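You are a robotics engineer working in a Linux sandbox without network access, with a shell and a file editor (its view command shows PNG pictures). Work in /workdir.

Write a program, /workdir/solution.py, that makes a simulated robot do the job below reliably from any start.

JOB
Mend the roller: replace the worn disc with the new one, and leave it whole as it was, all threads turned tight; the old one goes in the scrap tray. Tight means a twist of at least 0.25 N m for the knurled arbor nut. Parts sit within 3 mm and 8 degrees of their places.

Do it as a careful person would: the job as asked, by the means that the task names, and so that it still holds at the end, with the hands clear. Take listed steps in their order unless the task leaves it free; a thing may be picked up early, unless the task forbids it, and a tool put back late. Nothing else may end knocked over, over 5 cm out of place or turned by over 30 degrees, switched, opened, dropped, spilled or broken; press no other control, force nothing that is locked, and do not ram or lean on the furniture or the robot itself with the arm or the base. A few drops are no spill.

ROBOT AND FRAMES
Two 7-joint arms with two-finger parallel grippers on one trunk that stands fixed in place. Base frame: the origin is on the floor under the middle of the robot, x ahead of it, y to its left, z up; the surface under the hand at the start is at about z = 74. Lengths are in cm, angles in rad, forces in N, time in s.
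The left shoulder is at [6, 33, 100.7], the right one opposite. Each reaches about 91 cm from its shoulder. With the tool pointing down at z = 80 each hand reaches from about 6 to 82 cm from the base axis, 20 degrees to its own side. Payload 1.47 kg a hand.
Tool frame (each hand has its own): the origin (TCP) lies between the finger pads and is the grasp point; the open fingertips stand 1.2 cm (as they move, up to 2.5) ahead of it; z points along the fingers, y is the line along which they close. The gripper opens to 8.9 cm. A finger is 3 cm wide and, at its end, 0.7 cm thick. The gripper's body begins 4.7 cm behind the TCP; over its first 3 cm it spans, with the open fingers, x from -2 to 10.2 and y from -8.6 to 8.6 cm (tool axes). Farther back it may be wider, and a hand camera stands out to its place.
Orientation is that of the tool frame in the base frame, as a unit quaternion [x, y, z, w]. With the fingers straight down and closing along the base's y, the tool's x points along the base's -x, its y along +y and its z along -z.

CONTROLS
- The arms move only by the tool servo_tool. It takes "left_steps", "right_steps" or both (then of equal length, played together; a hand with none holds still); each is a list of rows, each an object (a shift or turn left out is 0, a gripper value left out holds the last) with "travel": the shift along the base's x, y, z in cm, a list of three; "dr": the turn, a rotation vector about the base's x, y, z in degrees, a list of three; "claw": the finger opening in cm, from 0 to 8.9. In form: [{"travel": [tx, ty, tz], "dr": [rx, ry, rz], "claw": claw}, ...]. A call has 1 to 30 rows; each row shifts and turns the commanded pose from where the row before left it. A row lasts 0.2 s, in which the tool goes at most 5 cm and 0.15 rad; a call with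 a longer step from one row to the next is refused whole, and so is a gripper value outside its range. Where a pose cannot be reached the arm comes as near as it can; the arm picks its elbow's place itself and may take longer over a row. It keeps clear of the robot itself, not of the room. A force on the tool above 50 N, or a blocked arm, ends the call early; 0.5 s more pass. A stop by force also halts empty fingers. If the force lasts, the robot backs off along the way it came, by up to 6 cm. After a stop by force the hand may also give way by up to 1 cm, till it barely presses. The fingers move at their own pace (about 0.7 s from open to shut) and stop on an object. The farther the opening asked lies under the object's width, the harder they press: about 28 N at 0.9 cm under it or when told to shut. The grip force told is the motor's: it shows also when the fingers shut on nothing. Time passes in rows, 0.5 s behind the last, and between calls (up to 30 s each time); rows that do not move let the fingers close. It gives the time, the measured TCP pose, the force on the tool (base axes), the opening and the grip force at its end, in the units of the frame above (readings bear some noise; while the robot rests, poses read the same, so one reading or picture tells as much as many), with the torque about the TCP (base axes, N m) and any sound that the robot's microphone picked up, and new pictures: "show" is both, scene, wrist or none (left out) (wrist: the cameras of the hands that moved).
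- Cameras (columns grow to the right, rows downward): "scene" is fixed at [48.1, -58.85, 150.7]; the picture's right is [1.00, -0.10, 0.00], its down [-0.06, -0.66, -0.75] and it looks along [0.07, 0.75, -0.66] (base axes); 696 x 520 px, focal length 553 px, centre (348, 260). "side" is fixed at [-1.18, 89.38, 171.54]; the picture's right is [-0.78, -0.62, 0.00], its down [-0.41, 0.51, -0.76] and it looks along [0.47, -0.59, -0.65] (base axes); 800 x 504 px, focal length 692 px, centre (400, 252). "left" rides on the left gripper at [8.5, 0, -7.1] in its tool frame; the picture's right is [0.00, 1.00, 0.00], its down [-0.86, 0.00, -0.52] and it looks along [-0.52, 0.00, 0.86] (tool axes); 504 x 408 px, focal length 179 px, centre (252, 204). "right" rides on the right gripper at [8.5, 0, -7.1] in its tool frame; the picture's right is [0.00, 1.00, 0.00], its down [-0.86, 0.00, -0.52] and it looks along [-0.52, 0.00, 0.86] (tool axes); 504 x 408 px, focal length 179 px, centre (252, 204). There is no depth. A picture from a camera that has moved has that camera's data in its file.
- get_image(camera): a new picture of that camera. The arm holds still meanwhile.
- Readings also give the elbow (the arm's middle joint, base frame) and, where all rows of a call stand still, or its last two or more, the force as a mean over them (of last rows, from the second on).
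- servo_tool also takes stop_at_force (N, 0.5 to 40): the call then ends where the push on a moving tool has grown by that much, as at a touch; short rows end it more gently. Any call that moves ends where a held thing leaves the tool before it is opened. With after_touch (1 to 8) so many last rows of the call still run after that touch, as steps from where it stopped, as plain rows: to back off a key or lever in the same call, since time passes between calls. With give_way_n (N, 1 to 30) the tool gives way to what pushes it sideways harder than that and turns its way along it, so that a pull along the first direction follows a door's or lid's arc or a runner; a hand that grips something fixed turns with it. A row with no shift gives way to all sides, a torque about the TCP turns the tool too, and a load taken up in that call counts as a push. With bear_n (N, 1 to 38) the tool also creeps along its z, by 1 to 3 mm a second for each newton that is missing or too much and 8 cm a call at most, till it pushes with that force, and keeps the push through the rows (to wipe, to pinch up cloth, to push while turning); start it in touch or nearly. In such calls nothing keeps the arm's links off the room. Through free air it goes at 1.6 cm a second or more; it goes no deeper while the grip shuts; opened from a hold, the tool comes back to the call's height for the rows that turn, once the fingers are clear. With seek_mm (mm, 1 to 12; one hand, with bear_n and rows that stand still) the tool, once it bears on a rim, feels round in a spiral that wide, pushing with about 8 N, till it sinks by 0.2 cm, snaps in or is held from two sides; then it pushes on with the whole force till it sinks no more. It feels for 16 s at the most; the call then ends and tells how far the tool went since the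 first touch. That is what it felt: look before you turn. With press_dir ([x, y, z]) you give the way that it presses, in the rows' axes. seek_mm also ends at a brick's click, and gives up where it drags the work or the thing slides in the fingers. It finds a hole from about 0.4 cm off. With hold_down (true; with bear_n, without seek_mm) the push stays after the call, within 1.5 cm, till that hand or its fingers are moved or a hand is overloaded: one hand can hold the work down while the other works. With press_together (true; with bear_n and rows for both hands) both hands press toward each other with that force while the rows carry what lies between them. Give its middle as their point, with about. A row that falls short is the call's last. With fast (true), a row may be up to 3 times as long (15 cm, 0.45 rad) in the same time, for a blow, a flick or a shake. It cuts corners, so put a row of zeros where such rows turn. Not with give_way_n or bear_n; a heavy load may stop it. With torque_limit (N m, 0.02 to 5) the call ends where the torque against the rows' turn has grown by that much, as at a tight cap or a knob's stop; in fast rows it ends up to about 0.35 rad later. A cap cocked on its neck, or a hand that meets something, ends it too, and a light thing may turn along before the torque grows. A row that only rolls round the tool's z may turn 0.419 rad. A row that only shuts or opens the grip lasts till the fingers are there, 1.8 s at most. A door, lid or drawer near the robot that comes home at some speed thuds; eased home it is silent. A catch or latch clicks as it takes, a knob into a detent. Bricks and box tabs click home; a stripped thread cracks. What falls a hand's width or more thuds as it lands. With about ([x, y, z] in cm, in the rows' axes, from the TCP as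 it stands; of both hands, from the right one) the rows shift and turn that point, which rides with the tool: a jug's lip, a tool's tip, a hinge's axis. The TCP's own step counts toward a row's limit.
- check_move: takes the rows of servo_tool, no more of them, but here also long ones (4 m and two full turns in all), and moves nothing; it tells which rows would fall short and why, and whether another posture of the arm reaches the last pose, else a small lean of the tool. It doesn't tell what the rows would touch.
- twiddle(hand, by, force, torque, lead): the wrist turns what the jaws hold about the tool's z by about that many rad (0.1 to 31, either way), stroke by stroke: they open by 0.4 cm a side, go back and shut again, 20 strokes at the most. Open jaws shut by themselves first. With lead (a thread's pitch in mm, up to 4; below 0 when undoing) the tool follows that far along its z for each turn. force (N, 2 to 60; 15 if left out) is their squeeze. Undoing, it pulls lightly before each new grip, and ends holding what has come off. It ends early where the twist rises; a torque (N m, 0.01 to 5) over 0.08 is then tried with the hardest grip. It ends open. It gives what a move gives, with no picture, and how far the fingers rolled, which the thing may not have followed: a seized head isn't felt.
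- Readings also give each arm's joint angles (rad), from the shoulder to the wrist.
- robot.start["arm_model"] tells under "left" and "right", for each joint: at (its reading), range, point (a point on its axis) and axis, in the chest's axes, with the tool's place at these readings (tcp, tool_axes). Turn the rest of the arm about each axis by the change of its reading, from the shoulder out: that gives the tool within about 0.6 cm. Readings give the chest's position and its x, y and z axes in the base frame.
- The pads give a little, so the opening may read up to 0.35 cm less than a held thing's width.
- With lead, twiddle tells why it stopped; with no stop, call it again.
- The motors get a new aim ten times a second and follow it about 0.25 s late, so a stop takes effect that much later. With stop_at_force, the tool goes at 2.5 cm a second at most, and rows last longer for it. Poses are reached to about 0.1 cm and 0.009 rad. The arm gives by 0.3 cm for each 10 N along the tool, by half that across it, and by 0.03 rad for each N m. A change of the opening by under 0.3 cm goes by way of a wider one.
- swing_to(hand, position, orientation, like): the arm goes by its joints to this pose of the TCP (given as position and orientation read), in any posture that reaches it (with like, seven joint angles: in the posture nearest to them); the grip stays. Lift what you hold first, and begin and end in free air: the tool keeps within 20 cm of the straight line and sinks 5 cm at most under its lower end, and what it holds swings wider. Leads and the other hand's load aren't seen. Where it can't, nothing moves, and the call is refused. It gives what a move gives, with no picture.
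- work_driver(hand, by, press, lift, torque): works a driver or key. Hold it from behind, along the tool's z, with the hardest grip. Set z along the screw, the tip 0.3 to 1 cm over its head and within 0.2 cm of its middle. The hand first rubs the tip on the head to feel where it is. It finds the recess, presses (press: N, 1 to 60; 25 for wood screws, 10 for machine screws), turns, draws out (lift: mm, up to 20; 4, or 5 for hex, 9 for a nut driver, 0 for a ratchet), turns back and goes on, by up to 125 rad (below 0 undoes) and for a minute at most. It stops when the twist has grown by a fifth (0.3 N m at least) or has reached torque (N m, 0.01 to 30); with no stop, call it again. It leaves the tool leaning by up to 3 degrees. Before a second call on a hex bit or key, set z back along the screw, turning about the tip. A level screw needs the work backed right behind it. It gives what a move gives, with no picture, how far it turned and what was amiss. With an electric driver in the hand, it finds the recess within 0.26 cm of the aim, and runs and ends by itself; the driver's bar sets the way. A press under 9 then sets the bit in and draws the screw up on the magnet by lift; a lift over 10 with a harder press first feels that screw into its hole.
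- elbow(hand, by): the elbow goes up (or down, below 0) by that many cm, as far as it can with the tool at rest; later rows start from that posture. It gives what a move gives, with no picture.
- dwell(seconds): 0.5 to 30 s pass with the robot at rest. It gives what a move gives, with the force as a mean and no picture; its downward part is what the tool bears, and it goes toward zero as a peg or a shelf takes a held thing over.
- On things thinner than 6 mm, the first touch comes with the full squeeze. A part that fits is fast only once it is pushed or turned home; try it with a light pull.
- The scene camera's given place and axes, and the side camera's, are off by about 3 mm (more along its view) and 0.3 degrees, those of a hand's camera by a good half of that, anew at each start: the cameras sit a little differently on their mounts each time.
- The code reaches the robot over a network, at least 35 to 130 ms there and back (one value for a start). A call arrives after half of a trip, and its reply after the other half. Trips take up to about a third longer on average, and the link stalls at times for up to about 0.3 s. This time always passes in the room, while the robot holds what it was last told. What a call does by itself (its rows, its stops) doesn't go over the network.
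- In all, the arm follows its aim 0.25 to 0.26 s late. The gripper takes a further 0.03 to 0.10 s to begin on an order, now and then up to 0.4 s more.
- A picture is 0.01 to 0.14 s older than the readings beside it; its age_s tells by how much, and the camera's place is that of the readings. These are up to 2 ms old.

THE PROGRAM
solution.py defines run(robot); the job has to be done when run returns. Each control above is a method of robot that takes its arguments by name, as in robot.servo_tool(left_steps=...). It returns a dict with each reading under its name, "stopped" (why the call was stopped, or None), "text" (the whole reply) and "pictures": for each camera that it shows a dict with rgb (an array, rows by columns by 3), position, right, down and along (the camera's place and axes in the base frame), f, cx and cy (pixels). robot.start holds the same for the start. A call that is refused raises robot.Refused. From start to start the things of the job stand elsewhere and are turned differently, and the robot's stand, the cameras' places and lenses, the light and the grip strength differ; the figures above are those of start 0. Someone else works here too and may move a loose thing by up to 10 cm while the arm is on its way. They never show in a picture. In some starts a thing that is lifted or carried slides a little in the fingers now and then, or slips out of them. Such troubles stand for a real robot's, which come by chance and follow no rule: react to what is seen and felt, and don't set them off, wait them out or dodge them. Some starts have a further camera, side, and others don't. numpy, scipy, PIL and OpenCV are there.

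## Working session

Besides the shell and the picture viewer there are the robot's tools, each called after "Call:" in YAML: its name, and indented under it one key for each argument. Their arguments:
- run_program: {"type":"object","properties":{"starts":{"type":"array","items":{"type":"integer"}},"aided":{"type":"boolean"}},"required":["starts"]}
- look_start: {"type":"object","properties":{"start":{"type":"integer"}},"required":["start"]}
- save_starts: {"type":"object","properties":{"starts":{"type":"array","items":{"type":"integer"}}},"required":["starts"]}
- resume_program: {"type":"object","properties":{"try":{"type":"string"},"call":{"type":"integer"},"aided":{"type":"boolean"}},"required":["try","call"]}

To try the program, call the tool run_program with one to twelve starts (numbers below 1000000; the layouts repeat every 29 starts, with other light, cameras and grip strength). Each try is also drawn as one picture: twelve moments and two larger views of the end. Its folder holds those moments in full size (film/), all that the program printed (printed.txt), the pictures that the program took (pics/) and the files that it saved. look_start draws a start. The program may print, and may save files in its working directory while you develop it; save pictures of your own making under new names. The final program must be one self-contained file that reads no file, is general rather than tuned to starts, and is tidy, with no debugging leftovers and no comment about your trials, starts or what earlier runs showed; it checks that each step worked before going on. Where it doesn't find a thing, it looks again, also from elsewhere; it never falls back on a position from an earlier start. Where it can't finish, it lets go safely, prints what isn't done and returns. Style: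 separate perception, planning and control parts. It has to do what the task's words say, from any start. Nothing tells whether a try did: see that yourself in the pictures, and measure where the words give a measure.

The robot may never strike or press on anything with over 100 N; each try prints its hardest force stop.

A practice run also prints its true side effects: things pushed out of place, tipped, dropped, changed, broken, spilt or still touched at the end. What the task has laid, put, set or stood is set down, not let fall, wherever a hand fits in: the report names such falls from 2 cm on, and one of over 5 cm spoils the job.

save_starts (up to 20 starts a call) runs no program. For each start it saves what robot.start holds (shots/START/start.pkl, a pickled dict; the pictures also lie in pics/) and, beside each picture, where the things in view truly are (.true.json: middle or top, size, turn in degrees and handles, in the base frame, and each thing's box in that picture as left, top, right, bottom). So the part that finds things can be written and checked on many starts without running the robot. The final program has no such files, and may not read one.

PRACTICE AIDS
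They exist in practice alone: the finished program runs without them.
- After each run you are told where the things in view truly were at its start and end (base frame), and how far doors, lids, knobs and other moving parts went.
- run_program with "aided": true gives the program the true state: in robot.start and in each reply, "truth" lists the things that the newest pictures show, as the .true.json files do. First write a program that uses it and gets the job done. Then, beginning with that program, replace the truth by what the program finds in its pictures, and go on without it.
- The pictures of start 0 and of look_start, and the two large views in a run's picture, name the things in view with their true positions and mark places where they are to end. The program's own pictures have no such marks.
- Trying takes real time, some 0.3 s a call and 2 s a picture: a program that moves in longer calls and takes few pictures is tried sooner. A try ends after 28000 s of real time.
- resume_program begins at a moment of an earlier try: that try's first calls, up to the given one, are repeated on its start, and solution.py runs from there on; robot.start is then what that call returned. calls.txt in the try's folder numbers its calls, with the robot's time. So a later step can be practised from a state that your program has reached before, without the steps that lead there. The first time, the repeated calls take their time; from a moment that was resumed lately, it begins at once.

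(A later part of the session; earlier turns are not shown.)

Call:
resume_program:
  try: "023_start7"
  call: 237
  aided: true

```text
start 7: the program ran to its end; ended at 756 s after 26 calls; force stops 0; side effects: br worn was dropped, not set down; picture: runs/027_start7/film.png
truly, at the start (base frame, cm): disc middle [56.5, 8.0, 79.3], turned -90.0 degrees; disc middle [56.5, 8.0, 82.5], turned -90.0 degrees; disc middle [58.4, 25.6, 75.1], turned 153.0 degrees; disc middle [56.5, 8.0, 88.9], turned -90.0 degrees; roller flange middle [56.5, 8.0, 90.5], turned -90.0 degrees; knurled arbor nut middle [56.5, 8.0, 92.0], turned -90.0 degrees; worn disc middle [56.5, 8.0, 85.7], turned -90.0 degrees; scrap top [73.3, -10.0, 74.4], turned -98.0 degrees
truly, at the end (base frame, cm): disc middle [56.5, 8.0, 79.3], turned -90.0 degrees; disc middle [56.5, 8.0, 82.5], turned -90.0 degrees; spacer middle [56.5, 8.0, 84.1], turned -90.0 degrees; disc middle [58.4, 25.6, 75.1], turned 153.0 degrees; spacer middle [41.6, 18.9, 74.5], turned -61.0 degrees; disc middle [55.1, -4.4, 76.3], turned -81.0 degrees; roller flange middle [40.4, 5.9, 74.5], turned -102.0 degrees; knurled arbor nut middle [50.5, -7.1, 75.0], turned 109.0 degrees; worn disc middle [46.6, 0.7, 75.7], turned -135.0 degrees; scrap top [73.3, -10.0, 74.4], turned -98.0 degrees
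Trying again: the left hand did not get to where it was sent.
Trying again: swing_to was refused: it found no way there; nothing moved.
Trying again: the left hand did not get to where it was sent.
```

```bash
cd /workdir; cat runs/027_start7/log.txt | cut -c1-260
```

```text
#1 t677 l dwell g- -> p[37.98, -4.39, 100.08] h-47.5 lean[25.7, -31.5] F[-0.4, -0.4, -0.3] gap5.41 q7 0.4  
q [ 1.154 -0.312 -0.372  2.616 -0.487  0.035  0.386]
#2 t681 l swing_to g- -> p[37.98, -4.41, 108.14] h-47.3 lean[25.7, -31.6] F[-0.4, -0.7, -0.2] gap5.41 q7 -2.3  
q [ 2.379 -0.456 -1.072  1.991  2.18  -0.764 -2.274]
>> feel_top 86.76 0.55
#3 t684 l 10r [18.48, 12.46, -9.18] claw 2.8 g- -> p[50.26, 3.74, 101.95] h-33.9 lean[12.1, -8.9] F[-1.0, -0.4, 0.9] gap2.78 q7 -2.5  left hand out of reach, approached as far as the arm can: row 7 (row 7: joint 1 at its end (1 is at the shoulder); short by 3.
PRINT Trying again: the left hand did not get to where it was sent.
>> feel_top 86.76 0.55
#4 t687 l 14r [-20.26, 34.26, 10.05] g- -> p[30.01, 38.14, 112.25] h11.8 lean[-0.1, -0.1] F[-0.6, -0.1, 0.9] gap2.78 q7 -2.5  
#5 swing_to EXC Refused('it found no way there; nothing moved')
PRINT Trying again: swing_to was refused: it found no way there; nothing moved.
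>> feel_top 86.76 0.55
#6 t690 l 15r [26.45, -30.09, -13.29] claw 2.8 g- -> p[51.53, 13.45, 101.13] h-19.6 lean[0.6, -0.1] F[-0.1, 0.5, -0.5] gap2.78 q7 -2.6  left hand out of reach, approached as far as the arm can: row 12 (row 12: joint 1, 6 at its end (1 is at the shoulder); shor
PRINT Trying again: the left hand did not get to where it was sent.
>> feel_top 86.76 0.55
#7 t693 l 12r [-21.53, 24.55, 10.87] g- -> p[29.95, 38.24, 111.98] h11.5 lean[0.1, 0.0] F[0.1, 0.0, 0.0] gap2.78 q7 -2.5  
#8 t698 l swing_to g- -> p[30.02, 37.99, 112.0] h11.9 lean[0.2, -0.1] F[-0.7, 0.2, 0.0] gap2.78 q7 0.6  
#9 t702 l 15r [26.44, -29.94, -13.04] claw 2.8 g- -> p[56.44, 8.05, 98.86] h-26.2 lean[-0.2, 0.2] F[1.5, -0.3, -0.9] gap2.78 q7 -0.2  
#10 t703 l 1r [0.0, 0.0, 0.1] g10.0 -> p[56.41, 8.01, 99.03] h-26.2 lean[-0.1, 0.1] F[-0.1, -0.2, -0.4] gap2.78 q7 -0.2  
#11 t707 l 19r [0.05, 0.04, -9.14] g4.0 -> p[56.39, 8.08, 89.97] h-26.2 lean[-0.2, 0.2] F[0.0, -0.3, -0.5] gap2.78 q7 -0.2  
#12 t710 l 13r [0.07, -0.03, -1.23] g4.0 -> p[56.52, 7.99, 88.8] h-26.7 lean[0.1, 0.1] F[-0.8, -0.2, 0.2] gap2.78 q7 -0.2  
     top None
q [ 1.023  0.468 -0.658  1.761  0.328  1.023 -0.222]
#13 t712 l 4r [0.0, 0.0, 9.2] g- -> p[56.55, 8.16, 97.96] h-26.6 lean[0.2, -0.1] F[0.1, 0.0, -0.5] gap2.78 q7 -0.2  
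#14 t715 l 11r [-11.55, 21.84, -13.96] g- -> p[44.91, 29.91, 83.94] h28.6 lean[-0.2, -0.3] F[0.5, 0.9, 0.9] gap2.78 q7 0.6  
q [ 0.979 -0.08  -0.906  2.505 -0.089  0.691  0.644]
#15 t716 l 6r [0.0, 0.0, 15.02] g- -> p[44.84, 29.87, 99.0] h28.6 lean[-0.1, -0.1] F[-0.2, -0.1, -0.1] gap2.78 q7 0.8  
#16 t719 l 8r [-14.84, 8.13, 13.0] g- -> p[30.1, 38.09, 112.11] h11.8 lean[0.1, -0.2] F[0.1, 0.1, 0.8] gap2.78 q7 0.6  
#17 t720 l swing_to g- -> p[29.99, 38.02, 112.0] h11.8 lean[-0.1, -0.2] F[-0.3, -0.5, -0.3] gap2.78 q7 0.6  
#18 t726 l 30r [11.72, -14.07, -17.18] g- -> p[41.73, 23.96, 94.78] h-167.1 lean[-0.1, -0.5] F[0.8, 0.6, 0.0] gap2.78 q7 -1.8  
#19 t729 l 13r [3.29, -3.95, -4.82] g- -> p[45.07, 19.98, 90.02] h143.2 lean[-0.5, -0.1] F[-0.1, 0.1, 0.6] gap2.78 q7 -2.6  
q [ 2.028 -1.311 -1.274  2.243 -1.175  1.632 -2.602]
#20 t731 l 3r [0.0, 0.0, 8.94] g- -> p[45.1, 19.86, 98.83] h143.2 lean[-0.5, -0.1] F[-0.1, 0.7, -0.1] gap2.78 q7 -2.6  
#21 t737 l 30r [-11.79, 14.17, 10.29] g- -> p[33.23, 34.21, 109.27] h-38.4 lean[-0.1, 0.1] F[0.3, 0.4, 0.2] gap2.78 q7 -0.1  
#22 t740 l 13r [-3.31, 3.97, 2.88] g- -> p[29.89, 38.18, 112.13] h11.7 lean[-0.1, -0.4] F[0.2, -0.9, -0.3] gap2.78 q7 0.5  
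#23 t742 r swing_to g- -> p[30.01, -38.04, 111.98] h-11.7 lean[-0.1, 0.2] F[0.1, -0.3, 0.0] gap8.88 q7 0.4  
#24 t748 r 29r [14.99, 18.04, -21.98] g- -> p[44.93, -20.02, 90.06] h143.2 lean[-0.1, 0.1] F[0.2, -0.1, 0.0] gap8.88 q7 -1.9  
q [ 1.6   -0.34  -1.23   2.349 -0.393  0.948 -1.873]
>> leave
#25 t750 r 3r [0.0, 0.0, 8.9] g- -> p[45.01, -20.06, 98.86] h143.2 lean[-0.0, 0.3] F[-0.4, -0.3, -0.9] gap8.88 q7 -1.8  
#26 t756 r 29r [-15.01, -17.94, 13.14] g- -> p[29.99, -37.94, 112.11] h-11.7 lean[0.2, 0.1] F[-0.8, -0.1, 0.2] gap8.88 q7 0.4  
real s 91
```

```bash
cd /workdir; export OMP_NUM_THREADS=1 OPENBLAS_NUM_THREADS=1; sed -n 264,322p runs/023_start0/log.txt | grep -v "dwell\|image\|claw 8.9" | cut -c1-210; python3 dev/mkresume.py runs/023_start0 180 "P(DISC,50.7,36.3);P(NUT,45.6,13,0);P(FLANGE,48.6,3.4,2);P(DISC,48.1,22.6,3);P(SPACER,60.7,29,5.2);w=P(WORN,64.3,-0.1,6.2,LOST);;job.persist(job.scrap,w)"
```

```text
     found askew [64.23, -0.07, 75.06] 180  TRUE [64.3, -0.1, 75.1] tilt 180
>> regrasp worn disc
#181 check every row is in reach
#182 t573 l 2r [0.0, 0.0, 0.78] g- -> p[65.94, 1.73, 88.25] h-132.9 lean[0.2, -0.1] F[0.0, 0.6, -0.1] gap8.90 q7 -1.5  
#183 t576 l 12r [-8.55, -1.71, -3.58] claw 3.2 g- -> p[57.38, 0.04, 84.7] h-89.7 lean[40.3, 0.0] F[-0.6, 0.0, -0.2] gap3.16 q7 0.4  
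#184 t578 l 4r [0.01, -0.02, -1.74] g5.0 -> p[57.43, -0.03, 82.96] h-90.1 lean[40.7, 0.1] F[0.4, 0.1, -0.3] gap3.16 q7 0.4  
#185 t581 l 13r [-0.03, 0.04, -4.89] g6.0 -> p[57.44, 0.02, 78.07] h-90.0 lean[40.5, -0.1] F[-0.1, -0.3, 0.3] gap3.16 q7 0.5  
#186 t583 l 7r [-0.05, -0.0, -1.0] g6.0 -> p[57.42, -0.07, 77.29] h-90.1 lean[40.3, -0.1] F[-0.4, 1.6, 4.0] gap3.16 q7 0.5  
#187 t584 l 16r [2.27, 0.09, -0.22] g6.0 -> p[57.47, -0.08, 77.26] h-90.1 lean[40.3, -0.2] F[0.7, 0.7, 2.2] gap3.16 q7 0.5 STOP stopped in row 3 (left hand): the force on the tool changed by as much as w 
#188 t586 l 15r [2.22, 0.1, 0.1] g6.0 -> p[57.5, -0.08, 77.27] h-90.0 lean[40.3, -0.1] F[-0.1, 1.0, 3.1] gap3.16 q7 0.5 STOP stopped in row 4 (left hand): the force on the tool changed by as much as w 
PRINT Trying again: the left hand met something on its way.
>> scrap worn disc
>> search worn disc
#189 t588 l 8r [0.0, 0.0, 21.69] g- -> p[57.48, 0.06, 98.79] h-90.1 lean[40.5, -0.1] F[0.0, 0.3, -0.5] gap3.16 q7 0.0  
>> feel_top 86.76 0.55
#190 t592 l 16r [4.0, 12.95, 0.17] claw 2.8 g- -> p[61.58, 12.93, 98.94] h-20.0 lean[-0.3, 0.2] F[-0.7, 0.8, -1.0] gap2.75 q7 0.4  
#191 t593 l 1r [0.0, 0.0, 0.02] g10.0 -> p[61.6, 12.93, 98.91] h-20.0 lean[-0.3, 0.3] F[-0.1, 0.7, -0.4] gap2.75 q7 0.4  
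#192 t597 l 19r [-0.12, 0.08, -9.02] g4.0 -> p[61.32, 12.94, 89.93] h-19.6 lean[-0.1, -0.1] F[0.1, -0.5, 0.3] gap2.75 q7 0.4  
#193 t600 l 13r [0.16, 0.07, -1.19] g4.0 -> p[61.46, 13.03, 88.77] h-19.7 lean[0.3, -0.2] F[-0.4, 0.7, -0.2] gap2.75 q7 0.4  
     top None
>> look_round left  worn disc
#194 t602 l 4r [0.0, 0.0, 9.23] g- -> p[61.51, 13.15, 98.04] h-19.6 lean[0.5, -0.1] F[-0.2, 0.3, 0.8] gap2.75 q7 0.4  
     leads [[64.4, 0.1], [64.2, -0.1], [63.7, -6.1], [57.9, -5.8]]  TRUE [64.3, -0.1, 76.2] yaw -8 tilt 180
>> inspect worn disc [64.38, 0.15]
#202 t635 l 2r [0.12, -0.06, -0.9] g5.0 -> p[62.22, 1.31, 87.48] h-29.3 lean[-0.1, -0.1] F[0.3, -0.3, 0.0] gap8.85 q7 0.4  
#205 t637 l 2r [0.0, 0.0, 0.84] g- -> p[62.25, 1.33, 88.39] h-29.4 lean[-0.1, -0.1] F[-1.0, -0.6, 0.2] gap8.85 q7 0.4  
#207 t644 l 11r [0.03, -0.02, -5.4] g5.0 -> p[66.11, 2.04, 87.57] h-132.4 lean[-0.1, -0.0] F[-0.1, -0.6, 0.7] gap8.85 q7 -1.4  
     seen [([64.26, -0.07, 75.29], 179, np.float64(2.91)), ([64.26, -0.07, 75.29], 179, np.float64(2.91)), ([64.26, -0.07, 75.29], 179, np.float64(2.91))]  TRUE [64.3, -0.1, 75.1] tilt 180
     found askew [64.26, -0.07, 75.06] 180  TRUE [64.3, -0.1, 75.1] tilt 180
>> regrasp worn disc
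#210 check every row is in reach
#211 t654 l 2r [0.0, 0.0, 5.41] g- -> p[66.14, 1.99, 92.97] h-132.5 lean[-0.1, -0.2] F[0.0, -0.6, -0.1] gap8.85 q7 -1.5  
#212 t657 l 12r [-8.72, -1.95, -8.34] claw 3.2 g- -> p[57.33, 0.03, 84.69] h-89.9 lean[40.6, -0.1] F[0.1, -0.9, 0.1] gap3.25 q7 0.4  
#213 t658 l 4r [0.09, 0.01, -1.73] g5.0 -> p[57.37, 0.01, 82.91] h-89.9 lean[40.6, -0.1] F[0.4, -0.3, -0.2] gap3.25 q7 0.4  
#214 t661 l 13r [0.04, 0.02, -4.84] g6.0 -> p[57.4, 0.06, 78.09] h-89.9 lean[40.6, 0.3] F[0.3, 0.4, -0.6] gap3.25 q7 0.5  
#215 t664 l 7r [0.02, -0.02, -1.02] g6.0 -> p[57.46, 0.11, 77.34] h-90.4 lean[40.4, -0.3] F[0.2, -0.5, 1.3] gap3.18 q7 0.5 STOP stopped in row 7 (left hand): the force on the tool changed by as much as w 
#216 t665 l 1r [-0.04, -0.07, 0.1] g6.0 -> p[57.4, -0.01, 77.4] h-90.0 lean[40.5, -0.1] F[0.9, 0.1, -0.2] gap3.23 q7 0.5  
#217 t668 l 16r [2.32, 0.05, 0.04] g6.0 -> p[59.58, -0.03, 77.39] h-89.9 lean[40.4, 0.0] F[0.1, 0.2, -0.4] gap3.23 q7 0.4  
#218 t671 l 8r [0.54, 0.07, 1.05] g6.0 -> p[60.2, 0.07, 78.46] h-89.9 lean[40.5, -0.0] F[0.1, 0.2, 0.1] gap3.23 q7 0.4  
#219 t673 l 9r [0.52, -0.03, 1.18] g6.0 -> p[60.73, 0.05, 79.62] h-89.9 lean[40.5, 0.3] F[-0.5, -0.6, 0.2] gap3.23 q7 0.4  
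#220 t676 l 13r [0.89, -0.01, 1.72] g6.0 -> p[61.62, 0.09, 81.29] h-89.9 lean[40.4, 0.0] F[-0.7, 0.5, -0.4] gap3.23 q7 0.3  
#221 t680 l 13r [1.0, -0.05, 1.65] g6.0 -> p[62.66, 0.07, 83.02] h-90.4 lean[40.5, -0.3] F[0.2, 0.4, -0.1] gap3.23 q7 0.3  
#222 t681 l 1r [0.0, 0.0, 0.0] claw 0.0 g- -> p[62.62, 0.07, 83.02] h-90.3 lean[40.8, -0.4] F[0.1, -0.5, 0.7] gap0.92 q7 0.3  
#223 t682 l 6r [-1.78, 0.02, 1.76] g10.0 -> p[61.72, 0.04, 84.01] h-90.4 lean[40.6, -0.4] F[0.4, -0.1, 0.1] gap0.01 q7 0.3 STOP stopped in row 5 (left hand): the held thing left the tool; the commanded p 
#224 t684 l 1r [0.0, 0.0, 0.0] claw 3.2 g- -> p[61.72, 0.04, 84.02] h-90.4 lean[40.6, -0.4] F[0.6, 0.4, -0.6] gap3.18 q7 0.3  
PRINT Trying again: the worn disc slipped out of the fingers.
>> scrap worn disc
```

Call:
resume_program:
  try: "023_start0"
  call: 180
  aided: true

```text
start 0: the program ran to its end; ended at 1629 s after 424 calls; force stops 0; side effects: br worn was dropped, not set down; picture: runs/028_start0/film.png
truly, at the start (base frame, cm): disc middle [61.5, 13.0, 79.3], turned -90.0 degrees; disc middle [61.5, 13.0, 82.5], turned -90.0 degrees; disc middle [50.7, 36.3, 75.1], turned 177.0 degrees; disc middle [61.5, 13.0, 88.9], turned -90.0 degrees; roller flange middle [61.5, 13.0, 90.5], turned -90.0 degrees; knurled arbor nut middle [61.5, 13.0, 92.0], turned -90.0 degrees; worn disc middle [61.5, 13.0, 85.7], turned -90.0 degrees; scrap top [57.7, -12.0, 74.4], turned -86.0 degrees; scrap tray middle [57.7, -12.0, 75.7], turned -86.0 degrees
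truly, at the end (base frame, cm): disc middle [61.5, 13.0, 79.3], turned -90.0 degrees; disc middle [61.5, 13.0, 82.5], turned -90.0 degrees; spacer middle [61.5, 13.0, 84.1], turned -90.0 degrees; disc middle [50.7, 36.3, 75.1], turned 177.0 degrees; spacer middle [60.7, 28.8, 74.5], turned -75.0 degrees; disc middle [48.1, 22.5, 75.1], turned -61.0 degrees; roller flange middle [48.4, 2.9, 74.5], turned -140.0 degrees; knurled arbor nut middle [44.1, 5.2, 75.0], turned 29.0 degrees; worn disc middle [75.0, 15.3, 75.1], turned 93.0 degrees; scrap top [58.1, -17.7, 74.4], turned -99.0 degrees
Trying again: the fingers did not close on the worn disc.
Trying again: the fingers did not close on the worn disc.
Trying again: the fingers did not close on the worn disc.
Trying again: the fingers did not close on the worn disc.
Trying again: the fingers did not close on the worn disc.
Trying again: the fingers did not close on the worn disc.
Trying again: the fingers did not close on the worn disc.
Trying again: the fingers did not close on the worn disc.
Trying again: the fingers did not close on the worn disc.
Trying again: the fingers did not close on the worn disc.
FAIL the step 'scrap' failed again and again
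```

```bash
cd /workdir; cat runs/028_start0/log.txt | grep -v "dwell\|image\|claw 8.9" | cut -c1-220 | head -90
```

```text
>> scrap worn disc
>> search worn disc
#2 t547 l 3r [0.0, 0.0, 8.38] g- -> p[65.61, 1.31, 99.0] h-112.2 lean[0.4, 0.0] F[0.9, 1.2, -0.2] gap8.87 q7 -1.2  
>> feel_top 86.76 0.55
#3 t551 l 18r [-4.13, 11.7, -0.04] claw 2.8 g- -> p[61.44, 13.12, 98.95] h-19.8 lean[-0.2, 0.2] F[0.2, 1.0, -1.1] gap2.75 q7 0.4  
#4 t552 l 1r [0.0, 0.0, 0.01] g10.0 -> p[61.44, 13.09, 98.95] h-19.9 lean[-0.2, 0.0] F[1.2, 0.1, -0.1] gap2.75 q7 0.4  
#5 t557 l 19r [0.04, -0.08, -9.06] g4.0 -> p[61.47, 13.05, 89.83] h-19.9 lean[-0.2, 0.2] F[0.6, 0.4, -0.2] gap2.75 q7 0.4  
#6 t560 l 11r [0.01, -0.04, -1.09] g4.0 -> p[61.41, 13.12, 88.76] h-19.9 lean[0.4, 0.1] F[-1.1, 0.2, 0.5] gap2.75 q7 0.5  
     top None
>> look_round left  worn disc
#7 t561 l 4r [0.0, 0.0, 9.24] g- -> p[61.37, 13.04, 98.09] h-19.9 lean[0.5, 0.0] F[0.0, -0.3, -0.2] gap2.75 q7 0.4  
     leads [[58.7, 3.7], [58.5, 3.6], [66.6, -16.3]]  TRUE [58.7, 3.7, 76.2] yaw 8 tilt 180
>> inspect worn disc [58.7, 3.7]
#12 t595 l 3r [-0.12, -0.14, -1.02] g5.0 -> p[57.99, 1.23, 90.14] h74.0 lean[-0.3, -0.2] F[0.3, 0.6, -1.3] gap8.85 q7 2.2  
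#15 t597 l 2r [0.0, 0.0, 1.07] g- -> p[57.93, 1.21, 91.24] h74.0 lean[-0.3, -0.2] F[0.2, 0.1, -0.1] gap8.85 q7 2.1  
#17 t604 l 8r [0.01, 0.0, -3.92] g5.0 -> p[56.44, 4.88, 91.99] h-29.2 lean[-0.3, -0.1] F[-0.3, -0.7, 0.4] gap8.85 q7 0.5  
#20 t606 l 2r [0.0, 0.0, 4.0] g- -> p[56.44, 4.86, 95.96] h-29.1 lean[-0.1, -0.1] F[0.1, 0.7, -0.4] gap8.85 q7 0.4  
#22 t612 l 2r [-0.04, 0.03, -0.98] g5.0 -> p[60.48, 5.66, 87.49] h-131.8 lean[0.2, 0.1] F[-0.1, -0.1, -0.7] gap8.85 q7 -1.3  
     seen [([58.78, 3.7, 75.22], 177, np.float64(3.63)), ([58.73, 3.66, 75.2], 180, np.float64(3.59)), ([58.73, 3.66, 75.2], 180, np.float64(3.59))]  TRUE [58.7, 3.7, 75.1] tilt 180
     found askew [58.78, 3.7, 75.06] 180  TRUE [58.7, 3.7, 75.1] tilt 180
>> regrasp worn disc
#25 check every row is in reach
#26 t619 l 2r [0.0, 0.0, 2.07] g- -> p[60.41, 5.57, 89.63] h-131.8 lean[0.2, 0.1] F[0.1, 0.6, -0.4] gap8.85 q7 -1.3  
#27 t622 l 14r [-8.22, -3.69, -6.67] claw 3.2 g- -> p[52.17, 1.94, 82.9] h-75.2 lean[39.1, 10.4] F[0.2, -0.3, -0.3] gap3.23 q7 0.6  
#28 t625 l 12r [0.02, -0.05, -4.43] g6.0 -> p[52.12, 1.91, 78.44] h-74.7 lean[39.1, 10.7] F[0.2, 0.0, 0.5] gap3.23 q7 0.7  
#29 t628 l 7r [0.07, -0.03, -0.97] g6.0 -> p[52.29, 1.77, 77.7] h-75.2 lean[39.3, 10.3] F[0.8, 0.2, 3.9] gap3.23 q7 0.7  
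#30 t632 l 15r [2.12, 0.7, -0.23] g6.0 -> p[54.19, 2.63, 77.31] h-75.2 lean[39.1, 10.4] F[-0.2, 0.0, 1.0] gap3.23 q7 0.7 STOP stopped in row 15 (left hand): the force on the tool changed by as much as  
#31 t633 l 3r [0.22, -0.16, 0.26] g6.0 -> p[54.25, 2.42, 77.41] h-74.7 lean[38.9, 10.7] F[-0.8, 1.1, -1.2] gap3.23 q7 0.7  
#32 t635 l 8r [0.55, 0.16, 0.96] g6.0 -> p[54.9, 2.55, 78.43] h-75.2 lean[39.4, 10.3] F[-0.8, -0.8, -0.3] gap3.23 q7 0.6  
#33 t637 l 9r [0.48, 0.18, 1.14] g6.0 -> p[55.42, 2.79, 79.67] h-74.8 lean[39.0, 10.7] F[-0.3, 1.0, 0.2] gap3.23 q7 0.6  
#34 t640 l 12r [0.83, 0.17, 1.5] g6.0 -> p[56.25, 2.94, 81.08] h-75.0 lean[39.0, 10.3] F[0.1, -0.5, 0.6] gap3.23 q7 0.6  
#35 t644 l 14r [1.06, 0.31, 1.69] g6.0 -> p[57.33, 3.13, 82.7] h-75.0 lean[39.0, 10.3] F[-1.0, 0.5, -0.2] gap3.23 q7 0.5  
#36 t647 l 13r [1.33, 0.48, 1.17] g6.0 -> p[58.6, 3.7, 83.89] h-75.0 lean[39.2, 10.5] F[0.9, -0.1, -0.1] gap3.23 q7 0.5  
#37 t649 l 7r [0.84, 0.12, -0.42] g6.0 -> p[59.5, 3.81, 83.43] h-75.1 lean[39.2, 10.4] F[0.2, -0.6, -0.9] gap3.23 q7 0.5  
#38 t650 l 1r [0.0, 0.0, 0.0] claw 0.0 g- -> p[59.47, 3.81, 83.46] h-75.0 lean[39.2, 10.5] F[0.1, -0.2, 0.4] gap0.00 q7 0.5  
#39 t652 l 1r [0.0, 0.0, 0.0] claw 3.2 g- -> p[59.47, 3.8, 83.46] h-75.0 lean[39.2, 10.5] F[-0.1, 0.5, -0.1] gap3.19 q7 0.5  
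PRINT Trying again: the fingers did not close on the worn disc.
>> scrap worn disc
>> search worn disc
#40 t653 l 6r [0.0, 0.0, 15.5] g- -> p[59.52, 3.87, 99.04] h-75.1 lean[39.2, 10.4] F[0.2, -0.5, 0.0] gap3.19 q7 0.2  
>> feel_top 86.76 0.55
#41 t657 l 14r [1.96, 9.14, -0.08] claw 2.8 g- -> p[61.43, 12.97, 98.93] h-20.0 lean[-0.1, 0.2] F[-0.1, 0.1, -0.3] gap2.81 q7 0.4  
#42 t658 l 1r [0.0, 0.0, 0.03] g10.0 -> p[61.41, 12.94, 98.95] h-20.0 lean[-0.1, 0.4] F[0.7, -0.1, -0.5] gap2.81 q7 0.4  
#43 t662 l 19r [0.07, 0.07, -9.06] g4.0 -> p[61.44, 12.95, 89.78] h-20.0 lean[-0.2, -0.1] F[-0.8, 0.3, 0.7] gap2.81 q7 0.5  
#44 t665 l 11r [0.04, 0.06, -1.04] g4.0 -> p[61.36, 13.07, 88.79] h-19.6 lean[0.2, -0.2] F[0.6, 0.8, 0.2] gap2.81 q7 0.5  
     top None
>> look_round left  worn disc
#45 t666 l 4r [0.0, 0.0, 9.21] g- -> p[61.38, 12.99, 98.0] h-19.6 lean[0.2, -0.2] F[-0.4, -0.3, 0.6] gap2.81 q7 0.4  
     leads [[60.8, 3.9], [60.7, 3.8]]  TRUE [60.7, 3.9, 76.2] yaw 3 tilt 180
>> inspect worn disc [60.79, 3.93]
#50 t704 l 3r [0.08, 0.11, -1.05] g5.0 -> p[60.13, 1.66, 90.17] h75.2 lean[0.2, -0.0] F[-1.0, 0.5, -1.3] gap8.89 q7 2.2  
#53 t706 l 2r [0.0, 0.0, 0.98] g- -> p[60.14, 1.63, 91.17] h75.2 lean[0.2, -0.0] F[-0.4, 0.3, 0.2] gap8.89 q7 2.2  
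#55 t712 l 4r [0.01, 0.04, -1.8] g5.0 -> p[58.66, 5.15, 94.9] h-28.0 lean[-0.1, 0.3] F[0.3, -0.2, 0.4] gap8.89 q7 0.5  
#58 t714 l 2r [0.0, 0.0, 1.75] g- -> p[58.51, 5.13, 96.71] h-28.1 lean[0.1, 0.2] F[-0.5, 0.0, -0.2] gap8.89 q7 0.4  
#60 t724 l 19r [-0.13, -0.05, -9.19] g5.0 -> p[62.3, 5.77, 87.53] h-131.2 lean[-0.1, -0.2] F[-0.5, -1.1, 0.0] gap8.89 q7 -1.3  
     seen [([60.7, 3.93, 75.17], 177, np.float64(3.23)), ([60.66, 3.92, 75.18], 179, np.float64(3.05)), ([60.66, 3.92, 75.18], 179, np.float64(3.04))]  TRUE [60.7, 3.9, 75.1] tilt 180
     found askew [60.7, 3.93, 75.06] 180  TRUE [60.7, 3.9, 75.1] tilt 180
>> regrasp worn disc
#63 check every row is in reach
#64 t730 l 4r [0.0, 0.0, 9.16] g- -> p[62.28, 5.78, 96.71] h-131.2 lean[0.0, -0.1] F[-0.5, -0.1, 0.5] gap8.89 q7 -1.4  
#65 t737 l 30r [-6.56, -1.62, -3.22] claw 3.2 g- -> p[55.78, 4.08, 93.45] h41.7 lean[22.0, -24.5] F[0.0, -0.5, -0.4] gap3.17 q7 1.6  
#66 t742 l 13r [-1.85, -0.45, -10.52] g- -> p[54.0, 3.74, 82.94] h90.0 lean[40.4, -0.3] F[0.0, 0.5, 0.2] gap3.17 q7 2.3  
#67 t745 l 12r [-0.11, -0.03, -4.47] g6.0 -> p[53.94, 3.76, 78.49] h90.0 lean[40.5, 0.2] F[-0.7, 0.3, 0.2] gap3.17 q7 2.3  
#68 t747 l 7r [-0.08, -0.05, -1.02] g6.0 -> p[53.78, 3.64, 77.45] h90.0 lean[40.4, 0.3] F[-0.1, -0.6, 0.5] gap3.17 q7 2.3  
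#69 t751 l 16r [2.38, 0.07, 0.02] g6.0 -> p[56.23, 3.69, 77.37] h89.9 lean[40.6, -0.1] F[-1.1, -0.7, -0.3] gap3.17 q7 2.3  
#70 t753 l 7r [0.33, 0.02, 0.9] g6.0 -> p[56.58, 3.67, 78.35] h90.0 lean[40.6, -0.1] F[-0.6, 0.0, -0.4] gap3.17 q7 2.3  
#71 t755 l 9r [0.58, 0.04, 1.12] g6.0 -> p[57.08, 3.63, 79.36] h90.0 lean[40.6, -0.1] F[0.8, 0.4, -0.6] gap3.17 q7 2.3  
#72 t759 l 14r [0.98, 0.08, 1.71] g6.0 -> p[58.14, 3.89, 81.05] h89.9 lean[40.3, -0.1] F[0.3, 0.0, -0.7] gap3.17 q7 2.3  
#73 t762 l 13r [1.02, -0.18, 1.62] g6.0 -> p[59.1, 3.72, 82.65] h90.4 lean[40.4, 0.2] F[0.0, 0.1, 0.3] gap3.17 q7 2.2  
#74 t765 l 13r [1.46, -0.01, 1.12] g6.0 -> p[60.58, 3.77, 83.85] h90.0 lean[40.7, -0.0] F[-0.4, 0.8, -0.2] gap3.17 q7 2.2  
#75 t767 l 7r [0.78, -0.06, -0.48] g6.0 -> p[61.36, 3.6, 83.26] h90.0 lean[40.4, 0.3] F[0.0, -0.4, 0.1] gap3.17 q7 2.2  
#76 t768 l 1r [0.0, 0.0, 0.0] claw 0.0 g- -> p[61.34, 3.6, 83.29] h90.0 lean[40.4, 0.3] F[0.7, -0.6, 0.1] gap0.02 q7 2.2  
#77 t770 l 1r [0.0, 0.0, 0.0] claw 3.2 g- -> p[61.34, 3.59, 83.29] h90.0 lean[40.4, 0.3] F[-0.1, -0.3, 0.2] gap3.20 q7 2.2  
PRINT Trying again: the fingers did not close on the worn disc.
>> scrap worn disc
>> search worn disc
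#78 t771 l 6r [0.0, 0.0, 15.67] g- -> p[61.32, 3.67, 99.07] h90.0 lean[40.4, 0.1] F[0.7, -0.2, 0.4] gap3.20 q7 2.2  
>> feel_top 86.76 0.55
#79 t777 l 23r [0.16, 9.34, -0.11] claw 2.8 g- -> p[61.48, 12.89, 98.79] h-19.8 lean[0.1, 0.3] F[-0.3, -0.4, 0.3] gap2.80 q7 -0.1  
#80 t778 l 1r [0.0, 0.0, 0.17] g10.0 -> p[61.49, 12.95, 99.03] h-19.8 lean[0.2, 0.2] F[-0.4, -0.2, 0.4] gap2.80 q7 -0.1  
#81 t782 l 19r [-0.01, 0.06, -9.14] g4.0 -> p[61.46, 12.9, 89.8] h-19.8 lean[-0.1, -0.1] F[-0.5, 0.4, 1.2] gap2.80 q7 -0.2  
#82 t785 l 11r [0.02, 0.11, -1.06] g4.0 -> p[61.51, 13.04, 88.84] h-19.8 lean[-0.0, -0.2] F[-0.1, -0.7, -0.1] gap2.80 q7 -0.2  
     top None
>> look_round left  worn disc
#83 t786 l 4r [0.0, 0.0, 9.16] g- -> p[61.45, 13.08, 97.96] h-19.8 lean[0.1, -0.2] F[0.8, -0.6, -0.4] gap2.80 q7 -0.1  
     leads [[63.2, 3.5], [63.1, 3.4]]  TRUE [63.1, 3.5, 76.2] yaw -5 tilt 180
>> inspect worn disc [63.21, 3.5]
#88 t820 l 2r [-0.12, 0.08, -0.94] g5.0 -> p[62.51, 1.13, 90.16] h75.7 lean[-0.2, -0.5] F[0.0, 0.1, -0.3] gap8.89 q7 1.6  
#91 t823 l 2r [0.0, 0.0, 1.03] g- -> p[62.54, 1.15, 91.29] h75.7 lean[-0.1, -0.4] F[-0.4, 0.1, 0.2] gap8.89 q7 1.6  
#93 t829 l 4r [0.0, 0.03, -1.75] g5.0 -> p[60.94, 4.69, 94.84] h-27.4 lean[-0.1, -0.1] F[0.2, -0.3, -0.7] gap8.89 q7 -0.1  
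```

```bash
cd /workdir; grep -n "SCOOP\|^LAY\|SHOVEL_GAP," old/src*/c_planning.py | cut -c1-200; grep -l "tilt 1[678][0-9]$" runs/*/log.txt | tr '\n' ' '; for f in runs/02[0-3]*/log.txt; do grep -H -A45 "found askew.* 1[678][0-9]  TRUE" $f | grep "grip \[\|PRINT\|found askew" | cut -c1-150; done | grep -v 023_start0; ls exp
```

```text
old/src3/c_planning.py:17:SHOVEL_GAP, SHOVEL_CANT = 3.2, np.pi / 4
old/src3/c_planning.py:18:SCOOP = ((6.2, 0.2), (3.9, 0.6), (3.5, 1.6), (2.9, 2.8), (2.0, 4.5), (1.0, 6.1))
old/src3/c_planning.py:19:LAY = ((2.3, 6.0), (2.6, 4.0), (3.4, 2.2), (3.8, 0.75), (7.0, 0.75))
old/src3/c_planning.py:188:            yield Plan(shovel_path(spot, heading, way * SHOVEL_CANT, SCOOP), SHOVEL_GAP, pinch(way, 0.4), abs(raised))
old/src4/c_planning.py:17:SHOVEL_GAP, SHOVEL_CANT = 3.2, np.pi / 4
old/src4/c_planning.py:18:SCOOP = ((6.2, 0.2), (3.9, 0.2), (3.5, 1.2), (2.9, 2.4), (2.0, 4.1), (1.0, 5.7))
old/src4/c_planning.py:19:LAY = ((2.3, 6.0), (2.3, 4.0), (3.2, 2.2), (6.5, 2.2))
old/src4/c_planning.py:189:            yield Plan(shovel_path(spot, heading, way * SHOVEL_CANT, SCOOP), SHOVEL_GAP, pinch(way, 0.4), abs(raised))
old/src5/c_planning.py:17:SHOVEL_GAP, SHOVEL_CANT = 3.2, np.pi / 4
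old/src5/c_planning.py:18:SCOOP = ((6.2, 0.6), (3.9, 0.6), (3.5, 1.4), (2.9, 2.6), (2.0, 4.2), (0.9, 5.8), (-0.5, 6.9), (-1.3, 6.5))
old/src5/c_planning.py:19:LAY = ((2.3, 6.0), (2.3, 4.0), (3.2, 2.2), (6.5, 2.2))
old/src5/c_planning.py:189:            yield Plan(shovel_path(spot, heading, way * SHOVEL_CANT, SCOOP), SHOVEL_GAP, pinch(way, 1.0), abs(raised))
runs/015_start11/log.txt runs/015_start13/log.txt runs/015_start8/log.txt runs/020_start0/log.txt runs/020_start16/log.txt runs/020_start17/log.txt runs/020_start2/log.txt runs/020_start5/log.txt runs/020_start7/log.txt runs/023_start0/log.txt runs/023_start2/log.txt runs/023_start3/log.txt runs/028_start0/log.txt runs/020_start0/log.txt:     found askew [57.01, 0.95, 75.06] 180  TRUE [57.1, 0.9, 75.1] tilt 180
runs/020_start0/log.txt-PRINT Trying again: the fingers did not close on the worn disc.
runs/020_start0/log.txt:     found askew [58.73, 0.89, 75.06] 180  TRUE [58.8, 0.9, 75.1] tilt 180
runs/020_start0/log.txt-PRINT Trying again: the left hand met something on its way.
runs/020_start0/log.txt:     found askew [58.75, 0.86, 75.06] 180  TRUE [58.8, 0.9, 75.1] tilt 180
runs/020_start0/log.txt-PRINT Trying again: the left hand met something on its way.
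runs/020_start0/log.txt:     found askew [58.74, 0.89, 75.06] 180  TRUE [58.8, 0.9, 75.1] tilt 180
runs/020_start0/log.txt-PRINT Trying again: the left hand met something on its way.
runs/020_start0/log.txt:     found askew [58.76, 0.89, 75.06] 180  TRUE [58.8, 0.9, 75.1] tilt 180
runs/020_start0/log.txt-PRINT Trying again: the fingers did not close on the worn disc.
runs/020_start0/log.txt:     found askew [60.38, 0.63, 75.06] 180  TRUE [60.4, 0.7, 75.1] tilt 180
runs/020_start0/log.txt-PRINT Trying again: the left hand met something on its way.
runs/020_start0/log.txt:     found askew [60.35, 0.69, 75.06] 180  TRUE [60.4, 0.7, 75.1] tilt 180
runs/020_start0/log.txt-PRINT Trying again: the left hand met something on its way.
runs/020_start0/log.txt:     found askew [60.36, 0.68, 75.06] 180  TRUE [60.4, 0.7, 75.1] tilt 180
runs/020_start0/log.txt-PRINT Trying again: the fingers did not close on the worn disc.
runs/020_start0/log.txt:     found askew [61.54, 0.74, 75.06] 180  TRUE [61.6, 0.8, 75.1] tilt 180
runs/020_start0/log.txt-PRINT Trying again: the left hand met something on its way.
runs/020_start0/log.txt-PRINT Stopped: the step 'scrap' failed again and again. Not done: the worn disc is not in the tray; the new disc is not fitted
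runs/020_start14/log.txt:     found askew [66.33, -16.28, 75.43] 165  TRUE [51.5, -27.0, 93.0] tilt 0
runs/020_start14/log.txt-PRINT Trying again: the fingers did not close on the nut.
runs/020_start16/log.txt:     found askew [62.94, 23.92, 75.03] 180  TRUE [63.0, 23.9, 75.1] tilt 180
runs/020_start16/log.txt-PRINT Trying again: the fingers did not close on the disc.
runs/020_start16/log.txt:     found askew [64.07, 22.58, 75.03] 180  TRUE [64.1, 22.6, 75.1] tilt 180
runs/020_start16/log.txt-PRINT Trying again: the fingers did not close on the disc.
runs/020_start16/log.txt:     found askew [65.09, 21.33, 75.03] 180  TRUE [65.1, 21.3, 75.1] tilt 180
runs/020_start16/log.txt-PRINT Trying again: the fingers did not close on the disc.
runs/020_start16/log.txt:     found askew [65.89, 20.78, 75.03] 180  TRUE [66.0, 20.8, 75.1] tilt 180
runs/020_start16/log.txt-PRINT Trying again: the fingers did not close on the disc.
runs/020_start16/log.txt:     found askew [66.59, 22.09, 75.03] 180  TRUE [66.7, 22.1, 75.1] tilt 180
runs/020_start16/log.txt-PRINT Trying again: the left hand met something on its way.
runs/020_start16/log.txt:     found askew [66.6, 22.11, 75.03] 180  TRUE [66.7, 22.1, 75.1] tilt 180
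runs/020_start16/log.txt-PRINT Trying again: the left hand met something on its way.
runs/020_start16/log.txt:     found askew [66.59, 22.09, 75.03] 180  TRUE [66.7, 22.1, 75.1] tilt 180
runs/020_start16/log.txt-PRINT Trying again: the fingers did not close on the disc.
runs/020_start16/log.txt:     found askew [67.64, 21.0, 75.03] 180  TRUE [67.7, 20.8, 75.1] tilt 180
runs/020_start16/log.txt-PRINT Trying again: the left hand met something on its way.
runs/020_start16/log.txt-PRINT Stopped: the step 'put on' failed again and again. Not done: the new disc is not fitted; the roller is not whole and ti
runs/020_start17/log.txt:     found askew [58.13, 39.53, 75.05] 180  TRUE [58.1, 39.5, 75.1] tilt 180
runs/020_start17/log.txt-PRINT Trying again: the left hand met something on its way.
runs/020_start17/log.txt:     found askew [58.13, 39.52, 75.05] 180  TRUE [58.1, 39.5, 75.1] tilt 180
runs/020_start17/log.txt-PRINT Trying again: the left hand met something on its way.
runs/020_start17/log.txt:     found askew [58.13, 39.51, 75.05] 180  TRUE [58.1, 39.5, 75.1] tilt 180
runs/020_start17/log.txt-PRINT Trying again: the fingers did not close on the disc.
runs/020_start17/log.txt:     found askew [59.11, 37.75, 75.05] 180  TRUE [59.1, 37.7, 75.1] tilt 180
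runs/020_start17/log.txt-PRINT Trying again: the fingers did not close on the disc.
runs/020_start17/log.txt:     found askew [59.64, 36.64, 75.05] 180  TRUE [59.6, 36.7, 75.1] tilt 180
runs/020_start17/log.txt-PRINT Trying again: the left hand met something on its way.
runs/020_start17/log.txt:     found askew [59.66, 36.63, 75.05] 180  TRUE [59.6, 36.7, 75.1] tilt 180
runs/020_start17/log.txt-PRINT Trying again: the left hand met something on its way.
runs/020_start17/log.txt-PRINT Stopped: the step 'put on' failed again and again. Not done: the new disc is not fitted; the roller is not whole and ti
runs/020_start2/log.txt:     found askew [63.91, -10.08, 75.45] 180  TRUE [63.9, -10.1, 75.5] tilt 180
runs/020_start2/log.txt-PRINT Trying again: the disc was dropped on purpose.
runs/020_start5/log.txt:     found askew [43.52, 16.25, 75.05] 180  TRUE [43.5, 16.2, 75.1] tilt 180
runs/020_start5/log.txt-PRINT Trying again: the fingers did not close on the disc.
runs/020_start5/log.txt:     found askew [45.2, 15.44, 75.05] 180  TRUE [45.2, 15.4, 75.1] tilt 180
runs/020_start5/log.txt-PRINT Trying again: the fingers did not close on the disc.
runs/020_start5/log.txt:     found askew [46.9, 14.46, 75.05] 180  TRUE [46.9, 14.5, 75.1] tilt 180
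runs/020_start5/log.txt-PRINT Trying again: the fingers did not close on the disc.
runs/020_start5/log.txt:     found askew [48.26, 13.66, 75.05] 180  TRUE [48.3, 13.6, 75.1] tilt 180
runs/020_start5/log.txt-PRINT Trying again: the fingers did not close on the disc.
runs/020_start5/log.txt:     found askew [49.34, 12.39, 75.05] 180  TRUE [49.4, 12.4, 75.1] tilt 180
runs/020_start5/log.txt-PRINT Trying again: the fingers did not close on the disc.
runs/020_start5/log.txt:     found askew [50.11, 10.93, 75.05] 180  TRUE [50.1, 10.9, 75.1] tilt 180
runs/020_start5/log.txt-PRINT Trying again: the fingers did not close on the disc.
runs/020_start5/log.txt:     found askew [50.66, 9.75, 75.05] 180  TRUE [50.7, 9.7, 75.1] tilt 180
runs/020_start5/log.txt-PRINT Trying again: the fingers did not close on the disc.
runs/020_start7/log.txt:     found askew [19.74, 17.16, 75.05] 180  TRUE [19.8, 17.2, 73.9] tilt 180
runs/020_start7/log.txt-PRINT Trying again: the left hand met something on its way.
runs/020_start7/log.txt:     found askew [19.75, 17.24, 75.05] 180  TRUE [19.8, 17.2, 73.9] tilt 180
runs/020_start7/log.txt-PRINT Trying again: the left hand met something on its way.
runs/020_start7/log.txt:     found askew [19.82, 17.22, 75.05] 180  TRUE [19.9, 17.2, 73.9] tilt 180
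runs/020_start7/log.txt-PRINT Trying again: the left hand met something on its way.
runs/020_start7/log.txt:     found askew [19.87, 17.22, 75.05] 180  TRUE [19.9, 17.2, 73.9] tilt 180
runs/020_start7/log.txt-PRINT Trying again: the fingers did not close on the disc.
runs/020_start7/log.txt:     found askew [19.22, 18.08, 75.05] 180  TRUE [19.3, 18.1, 73.9] tilt 180
runs/020_start7/log.txt-PRINT Trying again: the left hand met something on its way.
runs/020_start7/log.txt:     found askew [19.22, 18.07, 75.05] 180  TRUE [19.3, 18.1, 73.9] tilt 180
runs/020_start7/log.txt-PRINT Trying again: the left hand met something on its way.
runs/020_start7/log.txt:     found askew [19.27, 18.09, 75.05] 180  TRUE [19.4, 18.1, 73.9] tilt 180
runs/020_start7/log.txt-PRINT Trying again: the left hand met something on its way.
runs/020_start7/log.txt:     found askew [19.31, 18.09, 75.05] 180  TRUE [19.4, 18.1, 73.9] tilt 180
runs/020_start7/log.txt-PRINT Trying again: the left hand met something on its way.
runs/020_start7/log.txt-PRINT Stopped: the step 'set aside' failed again and again. Not done: the worn disc is not in the tray; the new disc is not fi
runs/023_start3/log.txt:     found askew [44.35, -10.14, 75.06] 180  TRUE [44.4, -10.1, 75.1] tilt 180
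runs/023_start3/log.txt-     grip [([0.0, -0.5, 7.11], [0.0, 45.0])]
calib.py
chord.py
drops.py
inject.py
scoop.py
```

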